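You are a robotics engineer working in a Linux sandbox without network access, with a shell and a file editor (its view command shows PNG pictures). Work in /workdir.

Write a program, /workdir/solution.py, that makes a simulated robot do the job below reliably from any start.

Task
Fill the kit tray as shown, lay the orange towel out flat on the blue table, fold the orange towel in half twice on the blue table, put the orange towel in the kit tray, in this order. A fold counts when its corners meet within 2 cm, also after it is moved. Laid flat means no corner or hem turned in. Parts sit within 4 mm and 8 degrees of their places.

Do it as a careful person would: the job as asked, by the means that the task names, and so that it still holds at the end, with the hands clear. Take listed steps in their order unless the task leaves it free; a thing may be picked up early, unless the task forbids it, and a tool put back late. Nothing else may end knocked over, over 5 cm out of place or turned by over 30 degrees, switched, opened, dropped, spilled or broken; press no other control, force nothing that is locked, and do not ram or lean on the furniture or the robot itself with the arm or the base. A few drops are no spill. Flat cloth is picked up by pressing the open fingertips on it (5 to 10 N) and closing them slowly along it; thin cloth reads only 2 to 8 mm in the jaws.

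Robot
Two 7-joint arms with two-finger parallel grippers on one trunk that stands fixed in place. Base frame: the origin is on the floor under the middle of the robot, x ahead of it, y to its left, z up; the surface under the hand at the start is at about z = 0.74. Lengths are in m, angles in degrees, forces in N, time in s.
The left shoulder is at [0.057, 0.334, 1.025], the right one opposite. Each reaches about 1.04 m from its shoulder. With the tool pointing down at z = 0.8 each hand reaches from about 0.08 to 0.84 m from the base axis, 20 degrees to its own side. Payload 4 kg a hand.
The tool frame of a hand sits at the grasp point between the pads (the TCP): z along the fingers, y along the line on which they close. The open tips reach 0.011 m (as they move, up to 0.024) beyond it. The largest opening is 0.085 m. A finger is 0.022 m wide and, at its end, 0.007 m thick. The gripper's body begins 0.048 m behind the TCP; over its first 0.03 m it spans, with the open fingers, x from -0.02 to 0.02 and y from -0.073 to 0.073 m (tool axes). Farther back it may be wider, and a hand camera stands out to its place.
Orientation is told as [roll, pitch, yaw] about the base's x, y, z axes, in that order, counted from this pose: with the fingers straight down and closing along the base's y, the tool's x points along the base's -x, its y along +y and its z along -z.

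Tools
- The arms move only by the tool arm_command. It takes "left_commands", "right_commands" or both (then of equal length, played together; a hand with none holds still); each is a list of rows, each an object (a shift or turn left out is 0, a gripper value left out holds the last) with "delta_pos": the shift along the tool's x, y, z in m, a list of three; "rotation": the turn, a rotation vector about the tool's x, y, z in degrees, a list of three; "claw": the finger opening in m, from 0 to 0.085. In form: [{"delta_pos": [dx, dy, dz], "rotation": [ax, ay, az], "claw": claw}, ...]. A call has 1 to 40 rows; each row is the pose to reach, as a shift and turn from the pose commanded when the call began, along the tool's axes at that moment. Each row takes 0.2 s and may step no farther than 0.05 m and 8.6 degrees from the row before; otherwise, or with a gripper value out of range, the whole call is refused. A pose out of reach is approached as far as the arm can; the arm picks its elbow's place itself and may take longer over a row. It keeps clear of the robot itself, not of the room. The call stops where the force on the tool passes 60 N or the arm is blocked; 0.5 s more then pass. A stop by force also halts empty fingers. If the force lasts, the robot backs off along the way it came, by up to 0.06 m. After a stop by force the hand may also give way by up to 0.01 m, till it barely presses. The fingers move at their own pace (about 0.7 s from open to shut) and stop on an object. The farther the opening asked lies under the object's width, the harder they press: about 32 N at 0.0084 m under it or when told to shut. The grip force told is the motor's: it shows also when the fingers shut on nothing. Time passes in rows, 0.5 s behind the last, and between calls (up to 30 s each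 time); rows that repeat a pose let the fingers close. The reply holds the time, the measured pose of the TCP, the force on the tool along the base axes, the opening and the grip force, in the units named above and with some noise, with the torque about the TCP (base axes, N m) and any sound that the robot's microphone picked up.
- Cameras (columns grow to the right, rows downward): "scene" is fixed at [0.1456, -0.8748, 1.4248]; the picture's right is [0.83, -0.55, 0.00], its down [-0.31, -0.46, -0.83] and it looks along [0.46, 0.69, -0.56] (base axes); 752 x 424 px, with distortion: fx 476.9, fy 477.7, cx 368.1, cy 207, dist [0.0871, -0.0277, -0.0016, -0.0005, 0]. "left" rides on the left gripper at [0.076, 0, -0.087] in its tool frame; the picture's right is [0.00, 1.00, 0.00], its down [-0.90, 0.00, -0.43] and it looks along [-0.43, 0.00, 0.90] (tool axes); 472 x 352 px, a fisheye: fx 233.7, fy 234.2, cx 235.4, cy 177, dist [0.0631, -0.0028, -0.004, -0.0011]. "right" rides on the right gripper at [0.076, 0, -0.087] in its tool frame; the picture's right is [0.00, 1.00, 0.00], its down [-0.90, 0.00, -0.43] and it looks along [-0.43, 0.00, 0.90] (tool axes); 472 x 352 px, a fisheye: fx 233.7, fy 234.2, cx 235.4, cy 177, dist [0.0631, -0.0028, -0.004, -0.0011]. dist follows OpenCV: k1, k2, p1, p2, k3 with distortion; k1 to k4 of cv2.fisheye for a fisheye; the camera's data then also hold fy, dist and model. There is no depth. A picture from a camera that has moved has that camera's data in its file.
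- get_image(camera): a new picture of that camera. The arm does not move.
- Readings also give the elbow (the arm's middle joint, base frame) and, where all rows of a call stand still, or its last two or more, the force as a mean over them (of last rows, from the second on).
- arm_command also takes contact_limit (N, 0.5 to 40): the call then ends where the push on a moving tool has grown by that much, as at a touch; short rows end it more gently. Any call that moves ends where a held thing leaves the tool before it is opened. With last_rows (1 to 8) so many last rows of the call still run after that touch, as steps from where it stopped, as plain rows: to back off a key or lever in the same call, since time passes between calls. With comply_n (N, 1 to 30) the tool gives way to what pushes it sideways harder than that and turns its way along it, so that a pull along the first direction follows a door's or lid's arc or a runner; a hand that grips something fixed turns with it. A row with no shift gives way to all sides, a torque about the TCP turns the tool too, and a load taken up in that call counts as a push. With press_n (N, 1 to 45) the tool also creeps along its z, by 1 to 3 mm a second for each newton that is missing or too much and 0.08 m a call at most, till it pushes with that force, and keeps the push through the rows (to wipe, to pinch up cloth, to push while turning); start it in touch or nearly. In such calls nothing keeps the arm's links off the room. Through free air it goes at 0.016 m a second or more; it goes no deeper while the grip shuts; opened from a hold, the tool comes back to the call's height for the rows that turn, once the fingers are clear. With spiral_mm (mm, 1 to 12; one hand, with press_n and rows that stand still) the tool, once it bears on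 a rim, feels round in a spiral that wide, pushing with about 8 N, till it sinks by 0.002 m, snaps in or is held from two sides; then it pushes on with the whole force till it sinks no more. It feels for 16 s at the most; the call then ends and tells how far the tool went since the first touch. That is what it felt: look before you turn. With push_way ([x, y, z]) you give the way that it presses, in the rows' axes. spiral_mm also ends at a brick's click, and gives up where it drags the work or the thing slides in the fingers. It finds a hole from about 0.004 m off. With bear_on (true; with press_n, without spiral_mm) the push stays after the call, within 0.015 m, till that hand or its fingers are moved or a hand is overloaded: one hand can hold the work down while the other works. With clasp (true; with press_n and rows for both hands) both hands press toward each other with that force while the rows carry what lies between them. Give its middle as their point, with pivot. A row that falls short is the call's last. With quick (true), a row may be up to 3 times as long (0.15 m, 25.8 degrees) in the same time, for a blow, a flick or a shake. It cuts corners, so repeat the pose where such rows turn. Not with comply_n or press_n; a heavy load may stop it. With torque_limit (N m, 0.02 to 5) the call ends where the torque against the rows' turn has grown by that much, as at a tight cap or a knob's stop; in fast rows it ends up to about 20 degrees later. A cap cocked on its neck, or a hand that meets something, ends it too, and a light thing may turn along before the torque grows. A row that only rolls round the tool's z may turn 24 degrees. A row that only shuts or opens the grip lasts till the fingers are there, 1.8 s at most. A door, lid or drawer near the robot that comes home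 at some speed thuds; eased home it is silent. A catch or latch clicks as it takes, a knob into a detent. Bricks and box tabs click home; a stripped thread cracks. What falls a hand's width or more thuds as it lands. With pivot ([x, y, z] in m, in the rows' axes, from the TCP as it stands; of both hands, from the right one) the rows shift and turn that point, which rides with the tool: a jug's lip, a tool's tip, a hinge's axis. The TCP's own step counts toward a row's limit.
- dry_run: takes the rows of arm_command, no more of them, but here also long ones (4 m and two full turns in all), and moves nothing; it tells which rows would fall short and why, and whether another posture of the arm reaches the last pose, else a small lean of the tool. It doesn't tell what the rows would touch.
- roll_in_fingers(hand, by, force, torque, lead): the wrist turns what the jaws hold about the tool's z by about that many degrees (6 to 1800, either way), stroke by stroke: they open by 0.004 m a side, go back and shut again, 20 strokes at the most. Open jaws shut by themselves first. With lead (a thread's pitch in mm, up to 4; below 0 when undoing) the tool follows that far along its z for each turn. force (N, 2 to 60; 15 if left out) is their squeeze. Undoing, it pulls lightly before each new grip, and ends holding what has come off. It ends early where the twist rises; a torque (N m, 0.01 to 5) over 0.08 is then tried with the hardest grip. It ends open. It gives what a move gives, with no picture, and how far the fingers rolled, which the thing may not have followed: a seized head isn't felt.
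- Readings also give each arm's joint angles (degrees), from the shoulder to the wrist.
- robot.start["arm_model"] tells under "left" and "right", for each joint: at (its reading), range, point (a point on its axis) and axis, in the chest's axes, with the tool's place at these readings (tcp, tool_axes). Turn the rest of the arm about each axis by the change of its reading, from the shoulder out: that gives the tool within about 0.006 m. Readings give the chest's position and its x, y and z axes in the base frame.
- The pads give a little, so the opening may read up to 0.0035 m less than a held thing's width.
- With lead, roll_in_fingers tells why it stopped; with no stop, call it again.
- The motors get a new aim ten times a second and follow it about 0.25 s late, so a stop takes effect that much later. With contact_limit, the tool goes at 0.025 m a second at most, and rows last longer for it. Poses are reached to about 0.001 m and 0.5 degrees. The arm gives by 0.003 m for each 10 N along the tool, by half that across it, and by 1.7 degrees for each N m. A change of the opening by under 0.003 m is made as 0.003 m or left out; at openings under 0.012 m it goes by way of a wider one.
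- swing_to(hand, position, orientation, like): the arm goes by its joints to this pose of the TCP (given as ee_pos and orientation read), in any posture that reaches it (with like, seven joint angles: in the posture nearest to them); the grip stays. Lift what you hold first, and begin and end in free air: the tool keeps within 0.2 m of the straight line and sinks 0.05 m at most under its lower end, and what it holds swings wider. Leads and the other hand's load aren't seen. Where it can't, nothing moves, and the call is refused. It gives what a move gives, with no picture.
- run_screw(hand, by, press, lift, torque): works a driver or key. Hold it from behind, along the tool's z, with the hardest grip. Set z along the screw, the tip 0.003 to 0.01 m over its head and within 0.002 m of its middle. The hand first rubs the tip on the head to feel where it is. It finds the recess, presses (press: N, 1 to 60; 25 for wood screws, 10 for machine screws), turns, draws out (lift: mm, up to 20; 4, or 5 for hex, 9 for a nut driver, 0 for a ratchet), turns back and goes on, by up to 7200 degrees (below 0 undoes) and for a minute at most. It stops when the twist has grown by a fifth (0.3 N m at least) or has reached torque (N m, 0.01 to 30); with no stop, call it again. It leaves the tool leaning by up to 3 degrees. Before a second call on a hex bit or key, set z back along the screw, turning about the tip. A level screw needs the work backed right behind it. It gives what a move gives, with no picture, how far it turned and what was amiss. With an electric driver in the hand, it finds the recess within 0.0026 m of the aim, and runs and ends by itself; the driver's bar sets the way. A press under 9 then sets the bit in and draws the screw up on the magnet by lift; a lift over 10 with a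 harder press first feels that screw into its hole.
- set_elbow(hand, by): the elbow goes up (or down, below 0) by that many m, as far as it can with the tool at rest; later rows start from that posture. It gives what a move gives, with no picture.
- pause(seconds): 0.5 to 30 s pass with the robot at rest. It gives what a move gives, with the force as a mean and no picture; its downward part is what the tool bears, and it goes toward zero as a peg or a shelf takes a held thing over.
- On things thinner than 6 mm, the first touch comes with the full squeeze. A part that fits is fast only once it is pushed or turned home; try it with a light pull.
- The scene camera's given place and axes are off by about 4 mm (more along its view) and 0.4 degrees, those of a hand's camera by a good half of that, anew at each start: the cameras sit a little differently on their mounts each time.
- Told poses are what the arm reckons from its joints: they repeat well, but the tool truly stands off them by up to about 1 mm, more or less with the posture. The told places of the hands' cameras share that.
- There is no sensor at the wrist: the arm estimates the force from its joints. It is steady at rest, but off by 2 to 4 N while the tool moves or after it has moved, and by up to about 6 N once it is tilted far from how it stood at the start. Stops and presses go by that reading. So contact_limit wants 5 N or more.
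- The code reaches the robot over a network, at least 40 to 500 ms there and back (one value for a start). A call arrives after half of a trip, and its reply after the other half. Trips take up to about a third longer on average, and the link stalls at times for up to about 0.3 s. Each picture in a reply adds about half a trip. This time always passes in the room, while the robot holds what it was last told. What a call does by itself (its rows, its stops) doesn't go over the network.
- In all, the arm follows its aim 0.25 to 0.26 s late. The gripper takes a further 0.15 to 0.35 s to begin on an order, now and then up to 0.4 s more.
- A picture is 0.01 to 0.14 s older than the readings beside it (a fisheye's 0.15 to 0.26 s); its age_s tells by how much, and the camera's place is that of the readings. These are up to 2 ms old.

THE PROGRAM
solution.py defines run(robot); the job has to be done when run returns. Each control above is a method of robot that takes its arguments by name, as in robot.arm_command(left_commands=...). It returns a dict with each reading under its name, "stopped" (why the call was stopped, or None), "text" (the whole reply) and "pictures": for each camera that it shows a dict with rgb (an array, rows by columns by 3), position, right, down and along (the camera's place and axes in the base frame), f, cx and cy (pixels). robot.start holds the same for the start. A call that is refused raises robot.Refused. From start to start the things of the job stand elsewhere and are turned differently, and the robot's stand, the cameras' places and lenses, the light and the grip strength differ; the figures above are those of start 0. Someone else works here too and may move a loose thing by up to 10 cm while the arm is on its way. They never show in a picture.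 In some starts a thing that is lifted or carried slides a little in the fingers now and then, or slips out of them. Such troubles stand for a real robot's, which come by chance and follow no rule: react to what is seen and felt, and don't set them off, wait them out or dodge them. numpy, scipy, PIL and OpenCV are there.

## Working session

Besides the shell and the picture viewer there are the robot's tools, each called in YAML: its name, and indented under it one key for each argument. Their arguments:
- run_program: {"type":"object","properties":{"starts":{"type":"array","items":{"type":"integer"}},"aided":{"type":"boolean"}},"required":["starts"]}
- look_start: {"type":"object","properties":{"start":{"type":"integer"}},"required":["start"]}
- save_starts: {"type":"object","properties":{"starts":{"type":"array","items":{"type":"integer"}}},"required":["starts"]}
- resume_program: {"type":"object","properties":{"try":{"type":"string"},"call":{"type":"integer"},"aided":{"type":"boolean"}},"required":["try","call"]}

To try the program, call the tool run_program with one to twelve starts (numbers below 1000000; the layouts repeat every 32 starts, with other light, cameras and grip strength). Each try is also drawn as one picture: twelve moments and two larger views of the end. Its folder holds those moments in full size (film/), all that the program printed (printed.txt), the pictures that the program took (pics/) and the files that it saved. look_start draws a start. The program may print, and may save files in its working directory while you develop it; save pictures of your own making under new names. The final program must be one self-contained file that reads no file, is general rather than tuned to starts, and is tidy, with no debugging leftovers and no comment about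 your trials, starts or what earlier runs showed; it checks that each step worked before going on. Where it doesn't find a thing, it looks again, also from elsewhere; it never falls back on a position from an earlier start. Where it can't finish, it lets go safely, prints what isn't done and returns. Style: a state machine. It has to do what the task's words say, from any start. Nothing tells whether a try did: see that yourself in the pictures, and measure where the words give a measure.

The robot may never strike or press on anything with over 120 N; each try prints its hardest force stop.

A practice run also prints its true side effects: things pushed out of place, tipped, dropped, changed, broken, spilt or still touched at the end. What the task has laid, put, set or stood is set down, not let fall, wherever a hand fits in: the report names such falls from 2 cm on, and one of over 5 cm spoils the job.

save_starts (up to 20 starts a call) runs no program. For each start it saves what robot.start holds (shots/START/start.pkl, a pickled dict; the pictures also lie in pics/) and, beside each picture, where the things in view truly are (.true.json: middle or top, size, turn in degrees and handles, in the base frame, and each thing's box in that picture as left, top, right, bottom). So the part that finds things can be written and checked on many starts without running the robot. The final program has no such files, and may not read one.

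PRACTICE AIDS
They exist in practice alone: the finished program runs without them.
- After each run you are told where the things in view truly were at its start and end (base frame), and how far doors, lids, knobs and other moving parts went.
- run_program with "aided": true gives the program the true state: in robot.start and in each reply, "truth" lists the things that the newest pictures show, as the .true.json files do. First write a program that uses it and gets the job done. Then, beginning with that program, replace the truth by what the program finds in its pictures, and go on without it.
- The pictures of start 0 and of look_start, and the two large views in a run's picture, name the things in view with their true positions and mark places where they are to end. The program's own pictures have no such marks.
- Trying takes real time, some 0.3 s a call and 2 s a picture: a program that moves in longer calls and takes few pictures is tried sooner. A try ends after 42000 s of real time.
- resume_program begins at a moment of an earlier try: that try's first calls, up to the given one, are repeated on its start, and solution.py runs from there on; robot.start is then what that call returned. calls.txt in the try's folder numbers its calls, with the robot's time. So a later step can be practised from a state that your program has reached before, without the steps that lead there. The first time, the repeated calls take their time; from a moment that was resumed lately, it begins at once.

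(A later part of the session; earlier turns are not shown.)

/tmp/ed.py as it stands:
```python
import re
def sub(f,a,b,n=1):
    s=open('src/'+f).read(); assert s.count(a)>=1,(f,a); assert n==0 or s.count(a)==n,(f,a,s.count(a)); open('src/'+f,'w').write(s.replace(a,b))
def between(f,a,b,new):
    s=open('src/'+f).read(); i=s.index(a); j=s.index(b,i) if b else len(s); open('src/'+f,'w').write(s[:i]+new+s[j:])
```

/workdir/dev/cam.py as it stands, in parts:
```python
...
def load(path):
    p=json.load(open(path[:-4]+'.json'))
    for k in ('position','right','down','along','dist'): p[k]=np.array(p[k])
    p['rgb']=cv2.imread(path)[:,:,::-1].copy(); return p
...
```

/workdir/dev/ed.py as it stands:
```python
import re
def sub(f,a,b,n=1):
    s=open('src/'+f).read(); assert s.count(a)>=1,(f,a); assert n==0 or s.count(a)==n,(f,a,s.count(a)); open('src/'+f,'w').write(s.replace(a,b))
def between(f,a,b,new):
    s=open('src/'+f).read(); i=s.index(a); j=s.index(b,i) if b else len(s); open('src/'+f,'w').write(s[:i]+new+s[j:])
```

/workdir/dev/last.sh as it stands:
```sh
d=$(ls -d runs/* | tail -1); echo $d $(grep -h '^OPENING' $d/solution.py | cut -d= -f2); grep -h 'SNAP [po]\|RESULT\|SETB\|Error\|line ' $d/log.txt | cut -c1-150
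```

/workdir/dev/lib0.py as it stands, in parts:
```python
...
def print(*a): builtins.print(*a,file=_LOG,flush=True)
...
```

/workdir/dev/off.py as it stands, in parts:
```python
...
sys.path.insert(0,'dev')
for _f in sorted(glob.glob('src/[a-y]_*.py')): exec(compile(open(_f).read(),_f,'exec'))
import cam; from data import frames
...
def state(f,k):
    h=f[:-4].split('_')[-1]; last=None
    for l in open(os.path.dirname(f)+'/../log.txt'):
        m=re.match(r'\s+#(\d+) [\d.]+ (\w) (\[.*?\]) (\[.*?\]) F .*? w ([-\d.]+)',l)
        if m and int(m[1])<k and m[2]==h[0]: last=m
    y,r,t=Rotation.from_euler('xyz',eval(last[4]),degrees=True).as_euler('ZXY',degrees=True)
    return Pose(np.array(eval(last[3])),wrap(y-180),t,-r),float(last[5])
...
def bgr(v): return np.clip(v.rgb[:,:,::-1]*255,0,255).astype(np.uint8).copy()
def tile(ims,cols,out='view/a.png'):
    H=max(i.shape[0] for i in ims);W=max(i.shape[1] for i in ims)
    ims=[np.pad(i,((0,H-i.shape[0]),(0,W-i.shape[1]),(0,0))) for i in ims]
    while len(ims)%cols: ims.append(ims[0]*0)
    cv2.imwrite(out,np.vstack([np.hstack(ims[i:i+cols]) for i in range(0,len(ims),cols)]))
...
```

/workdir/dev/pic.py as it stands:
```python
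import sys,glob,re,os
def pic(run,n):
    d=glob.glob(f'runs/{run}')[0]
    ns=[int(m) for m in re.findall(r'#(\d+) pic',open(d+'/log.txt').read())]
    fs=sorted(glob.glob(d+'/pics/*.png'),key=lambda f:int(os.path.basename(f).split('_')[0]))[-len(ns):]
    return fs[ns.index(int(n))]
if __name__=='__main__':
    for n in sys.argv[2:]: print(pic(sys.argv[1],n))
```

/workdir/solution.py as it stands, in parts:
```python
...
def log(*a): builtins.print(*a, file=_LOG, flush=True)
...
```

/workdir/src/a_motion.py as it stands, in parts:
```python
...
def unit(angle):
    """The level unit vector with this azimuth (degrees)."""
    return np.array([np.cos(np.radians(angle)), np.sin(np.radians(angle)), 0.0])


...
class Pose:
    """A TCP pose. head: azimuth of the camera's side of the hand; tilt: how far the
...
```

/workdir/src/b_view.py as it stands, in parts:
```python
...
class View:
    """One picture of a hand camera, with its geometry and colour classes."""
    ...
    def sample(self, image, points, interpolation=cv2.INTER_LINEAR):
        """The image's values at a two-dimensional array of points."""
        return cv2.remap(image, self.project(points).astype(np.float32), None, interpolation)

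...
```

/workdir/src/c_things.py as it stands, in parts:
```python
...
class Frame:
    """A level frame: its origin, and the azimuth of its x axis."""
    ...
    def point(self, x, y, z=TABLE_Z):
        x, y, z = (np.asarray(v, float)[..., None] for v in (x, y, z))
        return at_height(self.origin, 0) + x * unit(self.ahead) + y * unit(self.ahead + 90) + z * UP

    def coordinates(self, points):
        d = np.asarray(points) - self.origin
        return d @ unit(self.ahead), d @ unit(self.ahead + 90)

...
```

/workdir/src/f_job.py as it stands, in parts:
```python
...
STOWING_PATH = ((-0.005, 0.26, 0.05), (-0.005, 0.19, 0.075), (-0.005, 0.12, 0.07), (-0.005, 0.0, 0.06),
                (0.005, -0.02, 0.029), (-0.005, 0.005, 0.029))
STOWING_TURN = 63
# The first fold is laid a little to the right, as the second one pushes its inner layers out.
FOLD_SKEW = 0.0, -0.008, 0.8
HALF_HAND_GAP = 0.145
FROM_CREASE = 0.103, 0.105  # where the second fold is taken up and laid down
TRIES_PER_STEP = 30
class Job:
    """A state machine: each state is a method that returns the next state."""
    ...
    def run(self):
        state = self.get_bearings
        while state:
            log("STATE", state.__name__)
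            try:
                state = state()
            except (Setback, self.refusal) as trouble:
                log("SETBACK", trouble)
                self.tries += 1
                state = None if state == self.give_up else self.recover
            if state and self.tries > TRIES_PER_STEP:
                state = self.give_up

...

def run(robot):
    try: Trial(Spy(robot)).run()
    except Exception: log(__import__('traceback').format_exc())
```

```bash
cd /workdir && cat > /tmp/e.py <<'E'
exec(open('dev/ed.py').read())
sub('f_job.py','(0.005, -0.02, 0.029), (-0.005, 0.005, 0.029))','(0.007, -0.032, 0.029), (-0.003, 0.01, 0.029))')
sub('f_job.py','FOLD_SKEW = 0.0, -0.008, 0.8','FOLD_SKEW = 0.0, -0.0085, 0.8')
sub('f_job.py','FROM_CREASE = 0.103, 0.105','FROM_CREASE = 0.103, 0.104')
sub('f_job.py','''                log("SETBACK", trouble)
''','''                log("SETBACK", trouble)
                print(f"Setback in {state.__name__}: {trouble}")
''')
E
python3 /tmp/e.py
cat > final.py <<'E'
import glob,re
s=''.join(open(f).read() for f in sorted(glob.glob('src/[a-y]_*.py')))
s=''.join(l for l in s.splitlines(True) if not re.match(r'\s*(log|check_tray|check_part|check_towel|check_glance)\(',l))
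s=s[:s.index('def run(robot):')]+'def run(robot):\n    Job(robot).run()\n'
s=re.sub(r'\n+(# -{60,} [^\n]*)\n',r'\n\n\n\1\n',s)
open('solution.py','w').write(s); compile(s,'solution.py','exec')
print(len(s.splitlines()),'lines; long:',[i+1 for i,l in enumerate(s.splitlines()) if len(l)>120])
E
python3 final.py; grep -n "log(\|truth" solution.py; python3 -m pyflakes solution.py 2>&1 | head; sed -n 110,368p src/c_things.py
```

```text
1769 lines; long: [1102, 1342]
1037:    light = np.log(view.sample(np.ascontiguousarray(view.rgb[..., 0]), grid) + 0.02)
python3.13: No module named pyflakes

    def contrast(tray, spread):
        offsets = spread * np.array([[1], [0.5], [-0.5], [-1]])
        points = tray.point(x + offsets * toward_x, y + offsets * toward_y, Tray.INSERT_Z)
        rise = [0.5, 0.5, -0.5, -0.5] @ view.sample(brightness, points)
        return np.tanh(3 * rise) * (view.labels_at(points) != UNSEEN).all(0)

    tray = guess
    for spread in (0.006, 0.002):
        best, _ = climb(lambda d: contrast(tray.nudged(*d), spread).sum(), [0, 0, 0],
                        [spread / 2, spread / 2, 300 * spread], 4)
        tray = tray.nudged(*best)
    return tray, np.mean(contrast(tray, 0.003) > 0.25)


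def calibrate(tray, views):
    """How the camera sits off on its mount (a shift and a turn, in tool axes), from
    pictures of the insert taken with the hand turned different ways."""
    x, y, toward_x, toward_y = insert_edges()
    offsets = np.linspace(-0.003, 0.003, 13)[:, None]
    sightings = []
    for view in views:
        seen, _ = fit_tray(tray, view)
        points = seen.point(x + offsets * toward_x, y + offsets * toward_y, Tray.INSERT_Z)
        rise = np.diff(view.sample(np.ascontiguousarray(view.rgb[..., 0]), points), axis=0)
        weight = np.maximum(rise, 0) ** 2 + 1e-9
        edge = (weight * (offsets[1:] + offsets[:-1]) / 2).sum(0) / weight.sum(0)
        clear = (rise.sum(0) > 0.12) & (view.labels_at(points) != UNSEEN).all(0)
        if clear.mean() < 0.5:
            raise Setback("the tray's pockets do not show clearly")
        pixels = view.project(seen.point(x + edge * toward_x, y + edge * toward_y, Tray.INSERT_Z))
        sightings.append((view, pixels, clear))

    scale = np.array([0.002] * 3 + [0.2] * 3 + [0.02, 0.02, 5])

    def misfit(unknowns):
        mount_error, nudge = np.split(unknowns * scale, [6])
        misses = [3 * unknowns]
        for view, pixels, clear in sightings:
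            a, b = tray.nudged(*nudge).coordinates(view.remounted(mount_error).on_plane(pixels, Tray.INSERT_Z))
            misses.append(1000 * ((a - x) * toward_x + (b - y) * toward_y)[clear])
        return np.concatenate(misses)

    fit = least_squares(misfit, np.zeros(9))
    if fit.fun.std() > 0.9 or abs(fit.x[:6]).max() > 4:
        raise Setback("the pictures of the tray do not agree")
    return (fit.x * scale)[:6]


def find_tray(table, views):
    """Searches the table for the insert's pattern of light and dark."""
    cell = 0.003
    x, y = np.mgrid[0.1:0.55:cell, table.right_end - 0.05:table.left_end:cell]
    grid = table.point(x, y, Tray.INSERT_Z)
    edge_x, edge_y, toward_x, toward_y = insert_edges()
    found = []
    for view in views:
        picture = view.sample(np.minimum(view.rgb[..., 0], view.rgb[..., 2]), grid)
        matches = []
        for turn in range(-24, 25, 3):
            stencil = np.zeros((71, 101), np.float32)
            for sign in (1, -1):
                spots = Frame(np.zeros(3), turn).point(edge_x + 0.004 * sign * toward_x,
                                                       edge_y + 0.004 * sign * toward_y)
                np.add.at(stencil, tuple(np.round(spots[:, :2] / cell + [35, 50]).astype(int).T), sign)
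            match = cv2.filter2D(picture, -1, stencil)
            matches.append((match.max(), turn, grid.reshape(-1, 3)[match.argmax()]))
        _, turn, middle = max(matches, key=lambda m: m[0])
        found.append(fit_tray(Tray(middle, table.ahead + turn), view))
    tray, share = max(found, key=lambda f: f[1])
    return tray if share > 0.4 else None


# ---------------------------------------------------------------- the kit's parts

def rings(*profile):
    """Points of a solid of revolution, from (radius, height) pairs."""
    return np.array([r * unit(a) + z * UP for r, z in profile for a in range(0, 360, 15)])


@dataclass(frozen=True, eq=False)
class Kind:
    """A part of the kit; its own z runs from the foot to the cap."""
    name: str
    width: float
    length: float
    height: float
    grip_height: float
    pocket_y: float
    body_colour: int
    body: np.ndarray
    cap_colour: int
    cap: np.ndarray
    labelled: bool = False
    give: float = 0.0015  # how much less than its width it reads in the jaws

    @property
    def is_round(self):
        return self.width == self.length


# In the order of the card's steps.
KIT = [
    Kind("gloss bottle", 0.038, 0.038, 0.117, 0.069, 0.0974,
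         PURPLE, rings((0.018, 0), (0.019, 0.002), (0.019, 0.045), (0.019, 0.088), (0.0103, 0.098)),
         DARK, rings((0.0103, 0.098), (0.0103, 0.117)), labelled=True),
    Kind("rain repellent bottle", 0.032, 0.032, 0.086, 0.046, 0.0494,
         BLUE, rings((0.015, 0), (0.016, 0.002), (0.016, 0.03), (0.016, 0.061), (0.0098, 0.070)),
         DARK, rings((0.0098, 0.070), (0.0098, 0.086)), labelled=True),
    Kind("scent vial", 0.022, 0.022, 0.066, 0.046, 0.0086,
         GREEN, rings((0.0105, 0), (0.0105, 0.047)), LIGHT, rings((0.0105, 0.047), (0.0095, 0.066))),
    Kind("wax pot", 0.052, 0.052, 0.048, 0.042, -0.0433,
         YELLOW, rings((0.0255, 0), (0.0255, 0.036)), DARK, rings((0.025, 0.036), (0.025, 0.048))),
    Kind("applicator block", 0.028, 0.042, 0.052, 0.044, -0.0993,
         RED, box_points((-0.014, 0.014), (-0.021, 0.021), (0, 0.042), 0.02),
         DARK, box_points((-0.013, 0.013), (-0.020, 0.020), (0.042, 0.052), 0.02), give=0.005),
]


@dataclass(frozen=True)
class Part:
    kind: Kind
    middle: np.ndarray
    axes: np.ndarray
    is_seated: bool = False

    def place(self, points):
        """From the part's own frame into the base frame."""
        return self.middle + (points - UP * self.kind.height / 2) @ self.axes.T

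    @property
    def points(self):
        return self.place(np.vstack([self.kind.body, self.kind.cap]))

    def contains_any(self, points):
        own = (points - self.middle) @ self.axes + UP * self.kind.height / 2
        return any(((own > solid.min(0)) & (own < solid.max(0))).all(1).any()
                   for solid in (self.kind.body, self.kind.cap))

    @property
    def lean(self):
        return np.degrees(np.arccos(np.clip(self.axes[2, 2], -1, 1)))

    def moved(self, x, y, z=0.0, turn=0.0, tip=0.0):
        """Shifted, turned about the upright, and tipped farther the way that it leans."""
        hinge = unit(azimuth(self.axes[:, 2]) + 90)
        rotation = cv2.Rodrigues(UP * np.radians(turn))[0] @ cv2.Rodrigues(hinge * np.radians(tip))[0]
        return replace(self, middle=self.middle + [x, y, z], axes=rotation @ self.axes)


def seated(kind, tray):
    """The part as it stands in its pocket."""
    axes = Rotation.from_euler("z", tray.ahead + 90, degrees=True).as_matrix()
    return Part(kind, tray.pocket(kind) + UP * kind.height / 2, axes, is_seated=True)


class Match:
    """Tells how well a part in a given pose agrees with the colours in one picture."""
    ZOOM = 3

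    def __init__(self, kind, view, tray):
        self.view = view
        body, cap = np.full((2, ORANGE + 1), -0.4, np.float32)
        body[[GREY, LIGHT, BLUISH]] = (0, 0.4, 0.5) if kind.labelled else (-0.5, -0.8, -0.2)
        cap[[DARK, GREY, LIGHT, BLUISH]] = (0.8, 0.5, -0.2, 0.1) if kind.cap_colour == DARK else (-0.4, 0.3, 0.8, 0.1)
        body[[TABLE, kind.body_colour]], cap[[TABLE, kind.body_colour]] = (-1, 1), -1
        body[[UNSEEN, OTHER]] = cap[[UNSEEN, OTHER]] = 0
        bed = np.zeros_like(view.labels)
        convex_fill(bed, view.project(tray.bed_corners()), 1)
        dark_anyway = bed & np.isin(view.labels, (DARK, GREY))
        layers = [np.minimum(worth[view.labels], 1 - dark_anyway) for worth in (body, cap)]
        layers.append(np.float32(view.labels == kind.body_colour))
        self.body, self.cap, self.own = (cv2.resize(layer, None, fx=self.ZOOM, fy=self.ZOOM) for layer in layers)

    def tally(self, part):
        """Of the pixels that the part covers: their worth, how many tell anything, how many have its colour."""
        floor = [-np.inf, -np.inf, Tray.INSERT_Z if part.is_seated else 0]
        solids = [np.maximum(part.place(solid), floor) for solid in (part.kind.body, part.kind.cap)]
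        outlines = [(self.view.project(solid) + 0.5) * self.ZOOM - 0.5 for solid in solids]
        size = self.body.shape[::-1]
        low = np.clip(np.vstack(outlines).min(0) - 1, 0, size).astype(int)
        high = np.clip(np.vstack(outlines).max(0) + 2, 0, size).astype(int)
        if (high <= low).any():
            return 0.0, 0, 0.0
        canvas = np.zeros((high - low)[::-1], np.uint8)
        cap_in_front = (self.view.position - solids[1][0]) @ part.axes[:, 2] > 0
        for piece in (0, 1) if cap_in_front else (1, 0):
            convex_fill(canvas, outlines[piece] - low, piece + 1)
        window = np.s_[low[1]:high[1], low[0]:high[0]]
        worths = np.r_[self.body[window][canvas == 1], self.cap[window][canvas == 2]]
        return worths.sum(), np.count_nonzero(worths), self.own[window][canvas > 0].sum()

    def score(self, part):
        return self.tally(part)[0]

    def quality(self, part):
        worth, count, _ = self.tally(part)
        return worth / max(count, 200)


def resting_turns(kind):
    """The ways in which the part can rest: on its foot, on a side, on its cap."""
    spins = [0] if kind.is_round else [0, 90]
    turns = [0] if kind.is_round else range(0, 180, 30)
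    leans = (0, 180) if kind.height < 2 * kind.width else (0,)
    angles = [(turn, lean, 0) for lean in leans for turn in turns]
    angles += [(turn, 90, spin) for turn in range(0, 360, 30) for spin in spins]
    return Rotation.from_euler("ZYZ", angles, degrees=True).as_matrix()


def refine(part, matches, step=0.004, free=False):
    """Shifts and turns the part to its best agreement; free lets it also rise and tip."""
    turn = 0 if part.kind.is_round and abs(part.axes[2, 2]) > 0.999 else 8
    best, _ = climb(lambda d: sum(match.score(part.moved(*d)) for match in matches),
                    np.zeros(5), [step, step, step * free, turn, 8 * free], 5)
    return part.moved(*best)


def find_part(kind, views, table, tray):
    """The pose that explains the pictures best, or None."""
    matches = [Match(kind, view, tray) for view in views]
    sightings = []
    for view in views:
        _, _, stats, centroids = cv2.connectedComponentsWithStats(np.uint8(view.labels == kind.body_colour))
        blobs = [(area, pixel) for area, pixel in zip(stats[1:, cv2.CC_STAT_AREA], centroids[1:])
                 if area > 6 and table.carries(view.on_plane(pixel, TABLE_Z + 0.03), -0.03)]
        sightings += [(view, pixel) for _, pixel in sorted(blobs, key=lambda blob: -blob[0])[:3]]
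    guesses = {}
    for (number, (view, pixel)), axes in itertools.product(enumerate(sightings), resting_turns(kind)):
        part = Part(kind, np.zeros(3), axes)
        body, bottom = part.place(UP * kind.body[:, 2].max() / 2), part.points[:, 2].min()
        for level in (TABLE_Z, Tray.FLOOR_Z, Tray.INSERT_Z):
            guess = part.moved(*view.on_plane(pixel, level + body[2] - bottom) - body)
            if level == TABLE_Z or abs(tray.surface_z(guess.middle) - level) < 0.003:
                score = sum(match.score(guess) for match in matches)
                guesses.setdefault((number, round(part.lean), level), []).append((score, guess))
    leaders = sorted((max(group, key=lambda g: g[0]) for group in guesses.values()), key=lambda g: -g[0])
    leaders = [guess for _, guess in leaders]
    fits = [refine(guess, matches) for stance in (0, 90, 180)
            for guess in [guess for guess in leaders if round(guess.lean) == stance][:3]]
    if not fits:
        return None
    if not kind.is_round:
        fits += [refine(part.moved(0, 0, 0, turn), matches) for part in fits for turn in (60, 120)]

    def evidence(part):
        worth, _, own = np.sum([match.tally(part) for match in matches], axis=0)
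        return min(worth, 6 * own) * (1.1 if part.lean < 1 else 1) * (1.25 if part.is_seated else 1)

    in_pocket = refine(seated(kind, tray), matches, step=0.002)
    if flat_distance(in_pocket.middle, tray.pocket(kind)) < 0.012:
        fits.append(in_pocket)
    part = max(fits, key=evidence)
    if part.lean > 1 and len(views) > 1:
        propped = refine(part, matches, free=True)
        if evidence(propped) > 1.1 * evidence(part) and propped.points[:, 2].min() > TABLE_Z - 0.004:
            part = propped
    return part if max(match.quality(part) for match in matches) > 0.2 else None
```

run_program:
  starts: [129,130,131,132,133,134,135,136,137,138,139,140]

```text
start 129: the program ran to its end; ended at 657 s after 292 calls; force stops 0; side effects: none; picture: runs/056_start129/film.png
truly, at the start (base frame, m): gloss bottle middle [0.679, 0.176, 0.798], turned -85.0 degrees; rain repellent bottle middle [0.47, 0.203, 0.783], turned 141.0 degrees; scent vial middle [0.654, 0.234, 0.773], turned 0.0 degrees; wax pot middle [0.427, 0.044, 0.764], turned -146.0 degrees; applicator block middle [0.468, 0.277, 0.766], turned 45.0 degrees; orange towel middle [0.589, 0.009, 0.759], its own corners [[0.638, 0.081, 0.744], [0.676, -0.061, 0.744], [0.561, -0.133, 0.752], [0.501, 0.169, 0.743]], 37% lying open; blue table top [0.744, -0.16, 0.74], turned -90.0 degrees; kit tray top [0.545, -0.495, 0.744], turned -90.0 degrees; folded t-shirt middle [0.615, 0.828, 0.769], turned -89.0 degrees; folded t-shirt middle [0.611, 0.818, 0.749], turned -91.0 degrees
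truly, at the end (base frame, m): gloss bottle middle [0.707, -0.407, 0.806], turned -147.0 degrees; rain repellent bottle middle [0.705, -0.456, 0.791], turned 4.0 degrees; scent vial middle [0.703, -0.497, 0.781], turned -156.0 degrees; wax pot middle [0.702, -0.549, 0.772], turned 138.0 degrees; applicator block middle [0.7, -0.605, 0.774], turned -92.0 degrees; orange towel middle [0.546, -0.484, 0.756], its own corners [[0.615, -0.571, 0.766], [0.61, -0.564, 0.747], [0.61, -0.574, 0.747], [0.612, -0.578, 0.761]], 27% lying open; blue table top [0.744, -0.16, 0.74], turned -90.0 degrees; kit tray top [0.547, -0.499, 0.744], turned -92.0 degrees; folded t-shirt middle [0.615, 0.828, 0.769], turned -89.0 degrees; folded t-shirt middle [0.611, 0.818, 0.749], turned -91.0 degrees; wheel nut middle [0.49, -1.1, 0.755], turned -90.0 degrees
Done: the tray is filled, and the towel lies folded in it.

start 130: the program ran to its end; ended at 1246 s after 484 calls; force stops 0; side effects: none; picture: runs/056_start130/film.png
truly, at the start (base frame, m): gloss bottle middle [0.215, 0.9, 0.798], turned 161.0 degrees; rain repellent bottle middle [0.469, 0.489, 0.783], turned -78.0 degrees; scent vial middle [0.322, 0.701, 0.773], turned 36.0 degrees; wax pot middle [0.195, 0.57, 0.764], turned -96.0 degrees; applicator block middle [0.245, 0.761, 0.766], turned 176.0 degrees; orange towel middle [0.495, 0.636, 0.76], its own corners [[0.462, 0.721, 0.743], [0.599, 0.671, 0.746], [0.599, 0.555, 0.743], [0.325, 0.64, 0.743]], 34% lying open; blue table top [0.674, 0.59, 0.74], turned -45.0 degrees; kit tray top [0.771, 0.212, 0.744], turned -45.0 degrees
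truly, at the end (base frame, m): gloss bottle middle [0.819, 0.388, 0.806], turned 77.0 degrees; rain repellent bottle middle [0.85, 0.351, 0.791], turned -76.0 degrees; scent vial middle [0.877, 0.319, 0.781], turned 93.0 degrees; wax pot middle [0.91, 0.281, 0.772], turned 142.0 degrees; applicator block middle [0.37, 0.717, 0.766], turned 177.0 degrees; orange towel middle [0.495, 0.636, 0.76], its own corners [[0.462, 0.721, 0.743], [0.599, 0.671, 0.746], [0.599, 0.555, 0.743], [0.325, 0.64, 0.743]], 34% lying open; blue table top [0.674, 0.59, 0.74], turned -45.0 degrees; kit tray top [0.762, 0.213, 0.744], turned -50.0 degrees
Setback in choose_move: a move ended early (out of reach)
Setback in pick_part: the wax pot has moved
Not done: put the applicator block into its pocket; lay the towel out flat; fold the towel twice; put the towel into the tray.

start 131: the program ran to its end; ended at 618 s after 273 calls; force stops 0; side effects: none; picture: runs/056_start131/film.png
truly, at the start (base frame, m): gloss bottle middle [0.448, 0.126, 0.798], turned 71.0 degrees; rain repellent bottle middle [0.419, 0.006, 0.783], turned 79.0 degrees; scent vial middle [0.717, 0.179, 0.773], turned -67.0 degrees; wax pot middle [0.499, 0.312, 0.764], turned 93.0 degrees; applicator block middle [0.456, 0.218, 0.766], turned -31.0 degrees; orange towel middle [0.59, 0.073, 0.76], its own corners [[0.64, 0.145, 0.743], [0.676, 0.006, 0.746], [0.58, -0.06, 0.743], [0.502, 0.189, 0.743]], 35% lying open; blue table top [0.744, -0.11, 0.74], turned -90.0 degrees; kit tray top [0.545, -0.445, 0.744], turned -90.0 degrees; kit tray middle [0.58, -0.445, 0.756], turned -90.0 degrees
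truly, at the end (base frame, m): gloss bottle middle [0.702, -0.349, 0.806], turned 27.0 degrees; rain repellent bottle middle [0.702, -0.397, 0.791], turned -56.0 degrees; scent vial middle [0.703, -0.437, 0.781], turned -22.0 degrees; wax pot middle [0.703, -0.489, 0.772], turned 79.0 degrees; applicator block middle [0.703, -0.545, 0.774], turned -90.0 degrees; orange towel middle [0.543, -0.433, 0.756], its own corners [[0.626, -0.506, 0.765], [0.618, -0.502, 0.747], [0.621, -0.514, 0.747], [0.625, -0.512, 0.752]], 26% lying open; blue table top [0.744, -0.11, 0.74], turned -90.0 degrees; kit tray top [0.545, -0.445, 0.744], turned -90.0 degrees; folded t-shirt middle [0.615, 0.878, 0.769], turned -89.0 degrees; folded t-shirt middle [0.611, 0.868, 0.749], turned -91.0 degrees; wheel nut middle [0.49, -1.05, 0.755], turned -90.0 degrees; wheel nut middle [0.585, -1.04, 0.755], turned -90.0 degrees
Done: the tray is filled, and the towel lies folded in it.

start 132: the program ran to its end; ended at 936 s after 381 calls; force stops 0; side effects: none; picture: runs/056_start132/film.png
truly, at the start (base frame, m): gloss bottle middle [0.597, 0.397, 0.798], turned 3.0 degrees; rain repellent bottle middle [0.498, 0.238, 0.783], turned 148.0 degrees; scent vial middle [0.601, 0.303, 0.773], turned 68.0 degrees; wax pot middle [0.727, 0.473, 0.764], turned 43.0 degrees; applicator block middle [0.527, 0.39, 0.766], turned 10.0 degrees; orange towel middle [0.73, 0.123, 0.76], its own corners [[0.767, 0.205, 0.743], [0.826, 0.071, 0.745], [0.745, -0.007, 0.743], [0.608, 0.215, 0.743]], 34% lying open; blue table top [0.794, -0.06, 0.74], turned -90.0 degrees; kit tray top [0.595, -0.395, 0.744], turned -90.0 degrees
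truly, at the end (base frame, m): gloss bottle middle [0.753, -0.298, 0.806], turned -64.0 degrees; rain repellent bottle middle [0.752, -0.345, 0.791], turned 178.0 degrees; scent vial middle [0.753, -0.387, 0.781], turned 77.0 degrees; wax pot middle [0.752, -0.438, 0.772], turned -97.0 degrees; applicator block middle [0.753, -0.496, 0.774], turned -90.0 degrees; orange towel middle [0.588, -0.38, 0.756], its own corners [[0.671, -0.446, 0.76], [0.657, -0.448, 0.747], [0.665, -0.459, 0.75], [0.668, -0.46, 0.757]], 26% lying open; blue table top [0.794, -0.06, 0.74], turned -90.0 degrees; kit tray top [0.595, -0.395, 0.744], turned -90.0 degrees; wheel nut middle [0.54, -1.0, 0.755], turned -90.0 degrees; folded t-shirt middle [0.665, 0.928, 0.769], turned -89.0 degrees; folded t-shirt middle [0.661, 0.918, 0.749], turned -91.0 degrees; wheel nut middle [0.635, -0.99, 0.755], turned -90.0 degrees
Setback in pick_part: the wax pot has moved
Done: the tray is filled, and the towel lies folded in it.

start 133: the program ran to its end; ended at 743 s after 327 calls; force stops 0; side effects: none; picture: runs/056_start133/film.png
truly, at the start (base frame, m): gloss bottle middle [0.48, 0.34, 0.798], turned 25.0 degrees; rain repellent bottle middle [0.743, 0.313, 0.783], turned 75.0 degrees; scent vial middle [0.49, 0.25, 0.773], turned -20.0 degrees; wax pot middle [0.689, 0.423, 0.764], turned -15.0 degrees; applicator block middle [0.74, 0.513, 0.766], turned 105.0 degrees; orange towel middle [0.692, 0.166, 0.76], its own corners [[0.737, 0.238, 0.743], [0.777, 0.097, 0.747], [0.676, 0.033, 0.743], [0.599, 0.279, 0.743]], 35% lying open; blue table top [0.794, -0.01, 0.74], turned -90.0 degrees; kit tray top [0.595, -0.345, 0.744], turned -90.0 degrees
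truly, at the end (base frame, m): gloss bottle middle [0.759, -0.244, 0.806], turned -34.0 degrees; rain repellent bottle middle [0.76, -0.294, 0.791], turned 69.0 degrees; scent vial middle [0.76, -0.333, 0.781], turned -4.0 degrees; wax pot middle [0.76, -0.385, 0.772], turned -157.0 degrees; applicator block middle [0.761, -0.441, 0.774], turned 91.0 degrees; orange towel middle [0.601, -0.34, 0.756], its own corners [[0.686, -0.402, 0.768], [0.689, -0.401, 0.747], [0.686, -0.409, 0.748], [0.687, -0.415, 0.756]], 26% lying open; blue table top [0.794, -0.01, 0.74], turned -90.0 degrees; kit tray top [0.603, -0.344, 0.744], turned -89.0 degrees; wheel nut middle [0.54, -0.95, 0.755], turned -90.0 degrees; wheel nut middle [0.635, -0.94, 0.755], turned -90.0 degrees; folded t-shirt middle [0.661, 0.968, 0.749], turned -91.0 degrees
Done: the tray is filled, and the towel lies folded in it.

start 134: the program ran to its end; ended at 894 s after 379 calls; force stops 0; side effects: none; picture: runs/056_start134/film.png
truly, at the start (base frame, m): gloss bottle middle [0.622, 0.216, 0.798], turned -87.0 degrees; rain repellent bottle middle [0.456, 0.188, 0.783], turned 15.0 degrees; scent vial middle [0.698, 0.316, 0.773], turned -123.0 degrees; wax pot middle [0.479, 0.0, 0.764], turned -100.0 degrees; applicator block middle [0.493, 0.34, 0.766], turned -6.0 degrees; orange towel middle [0.682, -0.016, 0.759], its own corners [[0.718, 0.059, 0.743], [0.77, -0.082, 0.743], [0.681, -0.147, 0.743], [0.583, 0.133, 0.743]], 36% lying open; blue table top [0.794, -0.16, 0.74], turned -90.0 degrees; kit tray top [0.595, -0.495, 0.744], turned -90.0 degrees
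truly, at the end (base frame, m): gloss bottle middle [0.751, -0.394, 0.806], turned -131.0 degrees; rain repellent bottle middle [0.751, -0.441, 0.791], turned 15.0 degrees; scent vial middle [0.751, -0.483, 0.781], turned 86.0 degrees; wax pot middle [0.751, -0.534, 0.772], turned 155.0 degrees; applicator block middle [0.752, -0.59, 0.774], turned 91.0 degrees; orange towel middle [0.592, -0.474, 0.756], its own corners [[0.665, -0.558, 0.765], [0.661, -0.545, 0.747], [0.665, -0.561, 0.747], [0.669, -0.559, 0.752]], 26% lying open; blue table top [0.794, -0.16, 0.74], turned -90.0 degrees; kit tray top [0.594, -0.491, 0.744], turned -90.0 degrees; folded t-shirt middle [0.665, 0.828, 0.769], turned -89.0 degrees; folded t-shirt middle [0.661, 0.818, 0.749], turned -91.0 degrees
Setback in insert_part: the applicator block does not go into its pocket
Setback in choose_move: a move ended early (out of reach)
Done: the tray is filled, and the towel lies folded in it.

start 135: the program ran to its end; ended at 768 s after 333 calls; force stops 0; side effects: none; picture: runs/056_start135/film.png
truly, at the start (base frame, m): gloss bottle middle [0.492, 0.543, 0.798], turned 161.0 degrees; rain repellent bottle middle [0.408, 0.286, 0.783], turned -151.0 degrees; scent vial middle [0.593, 0.424, 0.773], turned -108.0 degrees; wax pot middle [0.502, 0.434, 0.764], turned -179.0 degrees; applicator block middle [0.453, 0.138, 0.766], turned -88.0 degrees; orange towel middle [0.667, 0.198, 0.76], its own corners [[0.713, 0.27, 0.743], [0.752, 0.132, 0.746], [0.66, 0.066, 0.743], [0.574, 0.352, 0.743]], 36% lying open; blue table top [0.744, -0.01, 0.74], turned -90.0 degrees; kit tray top [0.545, -0.345, 0.744], turned -90.0 degrees; kit tray middle [0.58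, -0.345, 0.756], turned -90.0 degrees
truly, at the end (base frame, m): gloss bottle middle [0.701, -0.246, 0.806], turned 85.0 degrees; rain repellent bottle middle [0.701, -0.293, 0.791], turned -120.0 degrees; scent vial middle [0.701, -0.335, 0.781], turned 79.0 degrees; wax pot middle [0.701, -0.387, 0.772], turned 95.0 degrees; applicator block middle [0.701, -0.442, 0.774], turned 91.0 degrees; orange towel middle [0.546, -0.332, 0.756], its own corners [[0.631, -0.405, 0.762], [0.62, -0.396, 0.747], [0.626, -0.407, 0.747], [0.628, -0.412, 0.75]], 26% lying open; blue table top [0.744, -0.01, 0.74], turned -90.0 degrees; kit tray top [0.544, -0.343, 0.744], turned -90.0 degrees; wheel nut middle [0.49, -0.95, 0.755], turned -90.0 degrees; wheel nut middle [0.585, -0.94, 0.755], turned -90.0 degrees; folded t-shirt middle [0.615, 0.978, 0.769], turned -89.0 degrees; folded t-shirt middle [0.611, 0.968, 0.749], turned -91.0 degrees
Setback in carry_part: a move ended early (stopped in row 29 (right hand): the held thing left the tool; the commanded pose is now the measured one)
Done: the tray is filled, and the towel lies folded in it.

start 136: the program ran to its end; ended at 771 s after 317 calls; force stops 0; side effects: none; picture: runs/056_start136/film.png
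truly, at the start (base frame, m): gloss bottle middle [0.502, 0.279, 0.798], turned 49.0 degrees; rain repellent bottle middle [0.43, 0.351, 0.783], turned 128.0 degrees; scent vial middle [0.435, -0.001, 0.773], turned -130.0 degrees; wax pot middle [0.428, 0.185, 0.764], turned 45.0 degrees; applicator block middle [0.713, 0.226, 0.766], turned -174.0 degrees; orange towel middle [0.647, 0.055, 0.76], its own corners [[0.697, 0.145, 0.745], [0.744, 0.004, 0.743], [0.683, -0.07, 0.743], [0.518, 0.176, 0.743]], 35% lying open; blue table top [0.744, -0.11, 0.74], turned -90.0 degrees; kit tray top [0.545, -0.445, 0.744], turned -90.0 degrees
truly, at the end (base frame, m): gloss bottle middle [0.705, -0.347, 0.806], turned -11.0 degrees; rain repellent bottle middle [0.705, -0.394, 0.791], turned 162.0 degrees; scent vial middle [0.705, -0.435, 0.781], turned -119.0 degrees; wax pot middle [0.705, -0.488, 0.772], turned -74.0 degrees; applicator block middle [0.705, -0.543, 0.774], turned 90.0 degrees; orange towel middle [0.547, -0.428, 0.756], its own corners [[0.615, -0.516, 0.766], [0.613, -0.507, 0.747], [0.613, -0.518, 0.747], [0.617, -0.519, 0.752]], 26% lying open; blue table top [0.744, -0.11, 0.74], turned -90.0 degrees; kit tray top [0.547, -0.444, 0.744], turned -90.0 degrees; wheel nut middle [0.49, -1.05, 0.755], turned -90.0 degrees; wheel nut middle [0.585, -1.04, 0.755], turned -90.0 degrees
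Setback in carry_part: a move ended early (stopped in row 17 (right hand): the held thing left the tool; the commanded pose is now the measured one)
Done: the tray is filled, and the towel lies folded in it.

start 137: the program ran to its end; ended at 668 s after 289 calls; force stops 0; side effects: none; picture: runs/056_start137/film.png
truly, at the start (base frame, m): gloss bottle middle [0.555, 0.437, 0.798], turned -23.0 degrees; rain repellent bottle middle [0.452, 0.219, 0.783], turned -95.0 degrees; scent vial middle [0.448, 0.323, 0.773], turned 136.0 degrees; wax pot middle [0.416, 0.028, 0.764], turned 95.0 degrees; applicator block middle [0.647, 0.226, 0.766], turned -175.0 degrees; orange towel middle [0.628, 0.051, 0.76], its own corners [[0.67, 0.138, 0.744], [0.726, 0.0, 0.744], [0.638, -0.09, 0.758], [0.52, 0.183, 0.743]], 35% lying open; blue table top [0.744, -0.11, 0.74], turned -90.0 degrees; kit tray top [0.545, -0.445, 0.744], turned -90.0 degrees; kit tray middle [0.58, -0.445, 0.756], turned -90.0 degrees
truly, at the end (base frame, m): gloss bottle middle [0.703, -0.351, 0.806], turned -111.0 degrees; rain repellent bottle middle [0.701, -0.399, 0.791], turned 115.0 degrees; scent vial middle [0.701, -0.439, 0.781], turned 152.0 degrees; wax pot middle [0.701, -0.492, 0.772], turned -9.0 degrees; applicator block middle [0.702, -0.548, 0.774], turned 90.0 degrees; orange towel middle [0.539, -0.434, 0.757], its own corners [[0.611, -0.518, 0.765], [0.612, -0.514, 0.747], [0.609, -0.523, 0.749], [0.605, -0.522, 0.763]], 26% lying open; blue table top [0.744, -0.11, 0.74], turned -90.0 degrees; kit tray top [0.545, -0.447, 0.744], turned -90.0 degrees; wheel nut middle [0.49, -1.05, 0.755], turned -90.0 degrees; wheel nut middle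 [0.585, -1.04, 0.755], turned -90.0 degrees
Done: the tray is filled, and the towel lies folded in it.

start 138: the program ran to its end; ended at 735 s after 324 calls; force stops 0; side effects: none; picture: runs/056_start138/film.png
truly, at the start (base frame, m): gloss bottle middle [0.575, 0.289, 0.798], turned 34.0 degrees; rain repellent bottle middle [0.742, 0.259, 0.783], turned -32.0 degrees; scent vial middle [0.631, 0.483, 0.773], turned -137.0 degrees; wax pot middle [0.436, 0.161, 0.764], turned -6.0 degrees; applicator block middle [0.596, 0.36, 0.766], turned -67.0 degrees; orange towel middle [0.673, 0.144, 0.76], its own corners [[0.721, 0.217, 0.744], [0.757, 0.077, 0.747], [0.675, 0.015, 0.743], [0.569, 0.265, 0.743]], 34% lying open; blue table top [0.744, -0.06, 0.74], turned -90.0 degrees; kit tray top [0.545, -0.395, 0.744], turned -90.0 degrees; kit tray middle [0.58, -0.395, 0.756], turned -90.0 degrees
truly, at the end (base frame, m): gloss bottle middle [0.701, -0.299, 0.806], turned -11.0 degrees; rain repellent bottle middle [0.701, -0.347, 0.791], turned 169.0 degrees; scent vial middle [0.701, -0.388, 0.781], turned 51.0 degrees; wax pot middle [0.701, -0.44, 0.772], turned -111.0 degrees; applicator block middle [0.702, -0.495, 0.774], turned 90.0 degrees; orange towel middle [0.543, -0.381, 0.756], its own corners [[0.62, -0.456, 0.767], [0.622, -0.451, 0.747], [0.623, -0.458, 0.749], [0.618, -0.465, 0.752]], 26% lying open; blue table top [0.744, -0.06, 0.74], turned -90.0 degrees; kit tray top [0.545, -0.395, 0.744], turned -90.0 degrees; wheel nut middle [0.49, -1.0, 0.755], turned -90.0 degrees; folded t-shirt middle [0.615, 0.928, 0.769], turned -89.0 degrees; folded t-shirt middle [0.611, 0.918, 0.749], turned -91.0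 degrees; wheel nut middle [0.585, -0.99, 0.755], turned -90.0 degrees
Done: the tray is filled, and the towel lies folded in it.

start 139: the program ran to its end; ended at 734 s after 308 calls; force stops 0; side effects: none; picture: runs/056_start139/film.png
truly, at the start (base frame, m): gloss bottle middle [0.476, 0.16, 0.798], turned -176.0 degrees; rain repellent bottle middle [0.718, 0.434, 0.783], turned -135.0 degrees; scent vial middle [0.624, 0.462, 0.773], turned -76.0 degrees; wax pot middle [0.52, 0.34, 0.764], turned -53.0 degrees; applicator block middle [0.517, 0.249, 0.766], turned -134.0 degrees; orange towel middle [0.678, 0.124, 0.76], its own corners [[0.727, 0.197, 0.744], [0.765, 0.055, 0.744], [0.653, -0.015, 0.752], [0.59, 0.248, 0.743]], 36% lying open; blue table top [0.794, -0.06, 0.74], turned -90.0 degrees; kit tray top [0.595, -0.395, 0.744], turned -90.0 degrees; kit tray middle [0.63, -0.395, 0.756], turned -90.0 degrees
truly, at the end (base frame, m): gloss bottle middle [0.752, -0.295, 0.806], turned 140.0 degrees; rain repellent bottle middle [0.751, -0.343, 0.791], turned -141.0 degrees; scent vial middle [0.751, -0.384, 0.781], turned -98.0 degrees; wax pot middle [0.752, -0.436, 0.772], turned -68.0 degrees; applicator block middle [0.752, -0.492, 0.774], turned 90.0 degrees; orange towel middle [0.595, -0.386, 0.757], its own corners [[0.682, -0.45, 0.766], [0.672, -0.447, 0.747], [0.681, -0.456, 0.748], [0.684, -0.463, 0.753]], 26% lying open; blue table top [0.794, -0.06, 0.74], turned -90.0 degrees; kit tray top [0.595, -0.393, 0.744], turned -90.0 degrees; wheel nut middle [0.54, -1.0, 0.755], turned -90.0 degrees; wheel nut middle [0.635, -0.99, 0.755], turned -90.0 degrees
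Done: the tray is filled, and the towel lies folded in it.

start 140: the program ran to its end; ended at 746 s after 323 calls; force stops 0; side effects: none; picture: runs/056_start140/film.png
truly, at the start (base frame, m): gloss bottle middle [0.583, 0.283, 0.798], turned 81.0 degrees; rain repellent bottle middle [0.732, 0.223, 0.783], turned 79.0 degrees; scent vial middle [0.554, 0.095, 0.773], turned -8.0 degrees; wax pot middle [0.506, 0.17, 0.764], turned 90.0 degrees; applicator block middle [0.761, 0.288, 0.766], turned 90.0 degrees; orange towel middle [0.767, 0.047, 0.76], its own corners [[0.814, 0.124, 0.744], [0.853, -0.023, 0.745], [0.767, -0.088, 0.758], [0.677, 0.193, 0.743]], 35% lying open; blue table top [0.844, -0.11, 0.74], turned -90.0 degrees; kit tray top [0.645, -0.445, 0.744], turned -90.0 degrees
truly, at the end (base frame, m): gloss bottle middle [0.803, -0.348, 0.806], turned 35.0 degrees; rain repellent bottle middle [0.803, -0.395, 0.791], turned 60.0 degrees; scent vial middle [0.804, -0.437, 0.781], turned -9.0 degrees; wax pot middle [0.804, -0.489, 0.772], turned -15.0 degrees; applicator block middle [0.804, -0.545, 0.774], turned 90.0 degrees; orange towel middle [0.643, -0.433, 0.757], its own corners [[0.724, -0.506, 0.765], [0.714, -0.503, 0.747], [0.722, -0.51, 0.748], [0.723, -0.514, 0.753]], 26% lying open; blue table top [0.844, -0.11, 0.74], turned -90.0 degrees; kit tray top [0.646, -0.445, 0.744], turned -90.0 degrees; folded t-shirt middle [0.715, 0.878, 0.769], turned -89.0 degrees
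Setback in choose_move: a move ended early (out of reach)
Done: the tray is filled, and the towel lies folded in it.
```

```bash
cd /workdir && cp solution.py old/solution_056.py && cp -r src old/src_056; ls runs | tail -3; cat runs/056_start130/printed.txt; tail -30 runs/056_start130/calls.txt | cut -c1-160
```

```text
056_start138
056_start139
056_start140
Setback in choose_move: a move ended early (out of reach)
Setback in pick_part: the wax pot has moved
Not done: put the applicator block into its pocket; lay the towel out flat; fold the towel twice; put the towel into the tray.
455 1170.9 s arm_command
456 1173.1 s arm_command
457 1176.7 s arm_command
458 1179.8 s arm_command
459 1180.6 s arm_command
460 1180.7 s get_image
461 1185.0 s arm_command
462 1185.8 s arm_command
463 1185.9 s get_image
464 1196.2 s arm_command
465 1198.3 s arm_command
466 1201.9 s arm_command
467 1204.9 s arm_command
468 1205.7 s arm_command
469 1205.8 s get_image
470 1210.2 s arm_command
471 1211.0 s arm_command
472 1211.1 s get_image
473 1220.7 s arm_command
474 1222.8 s arm_command
475 1226.7 s arm_command
476 1229.7 s arm_command
477 1230.5 s arm_command
478 1230.6 s get_image
479 1235.0 s arm_command
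480 1235.8 s arm_command
481 1235.9 s get_image
482 1242.3 s arm_command
483 1243.1 s arm_command
484 1245.7 s arm_command
```

View /workdir/runs/056_start130/film.png

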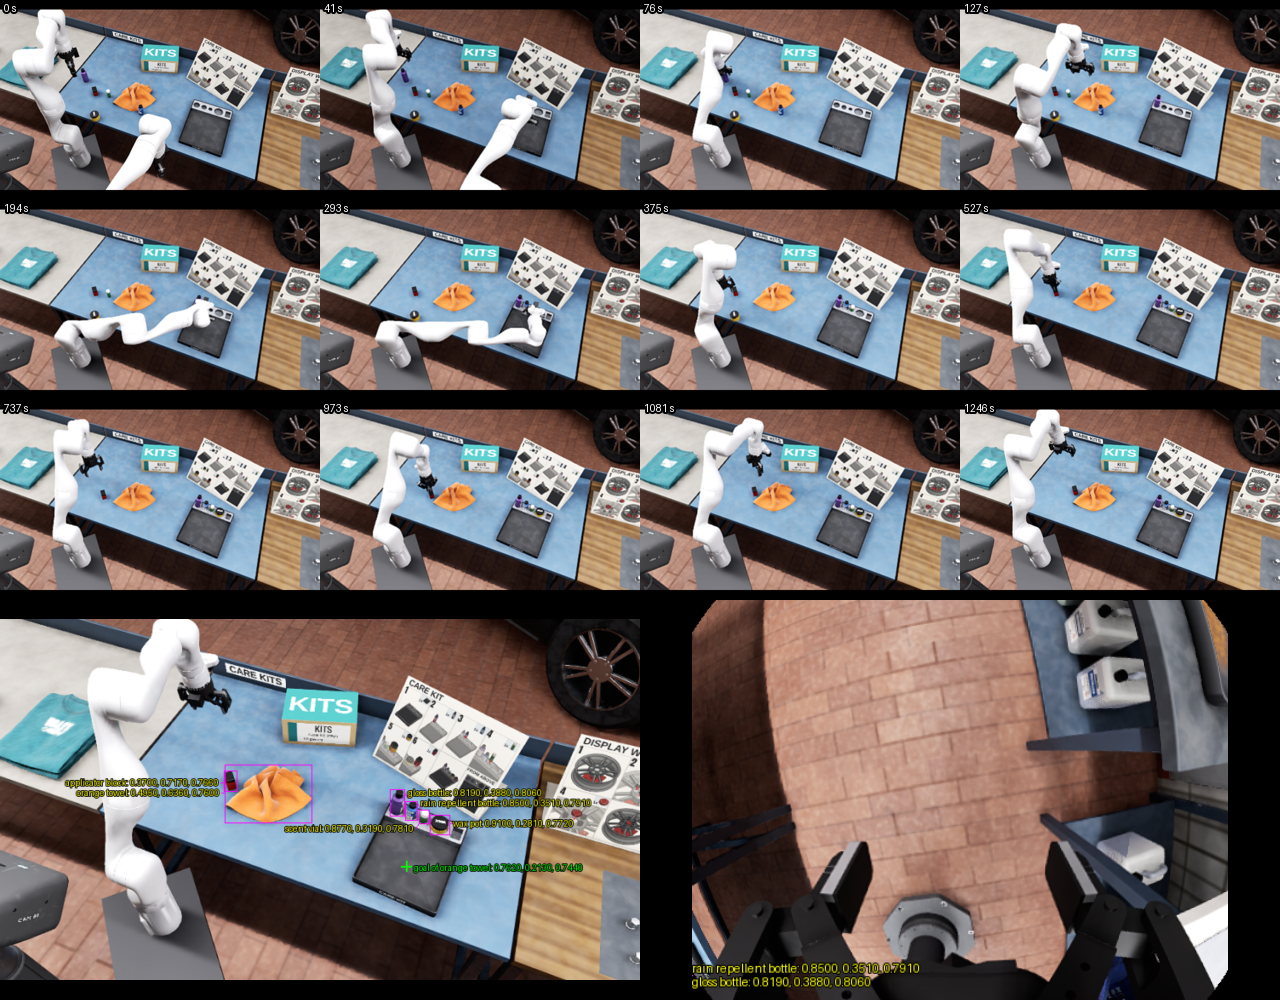

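```bash
cd /workdir
ls runs/056_start130/pics/*.png | head -14 | xargs -n1 basename | tr '\n' ' '; cat > /tmp/top.py <<'E'
exec(open('dev/off.py').read())
fs=sorted(glob.glob('runs/056_start130/pics/*_left.png'))
tb=Frame(unit(45)*.53,45); ims=[]
for f in (fs[6],fs[5]):
    v=View(cam.load(f),Pose(np.array([0,0,3.]),0),.05)
    cell=.002; x,y=np.mgrid[.7:-.1:-cell,.6:-.7:-cell]
    im=v.sample(bgr(v),tb.point(x,y,.74)).copy()
    for a in np.arange(0,.61,.1): cv2.line(im,(0,int((.7-a)/cell)),(700,int((.7-a)/cell)),(0,255,0),1)
    for b in np.arange(-.6,.61,.1): cv2.line(im,(int((.6-b)/cell),0),(int((.6-b)/cell),500),(0,255,0) if abs(b)>.01 else (0,0,255),1)
    ims.append(im); print(f,tb.coordinates(v.position))
tile(ims,2)
E
rm -f view/a.png; python3 /tmp/top.py
```

```text
000_left.png 000_right.png 000_scene.png 008_left.png 009_right.png 014_left.png 018_left.png 022_left.png 026_left.png 027_right.png 030_left.png 035_left.png 039_left.png 043_left.png runs/056_start130/pics/030_left.png (np.float64(0.2006534370000595), np.float64(0.11759185771132291))
runs/056_start130/pics/026_left.png (np.float64(0.20128983310312737), np.float64(0.3891915723650758))
```

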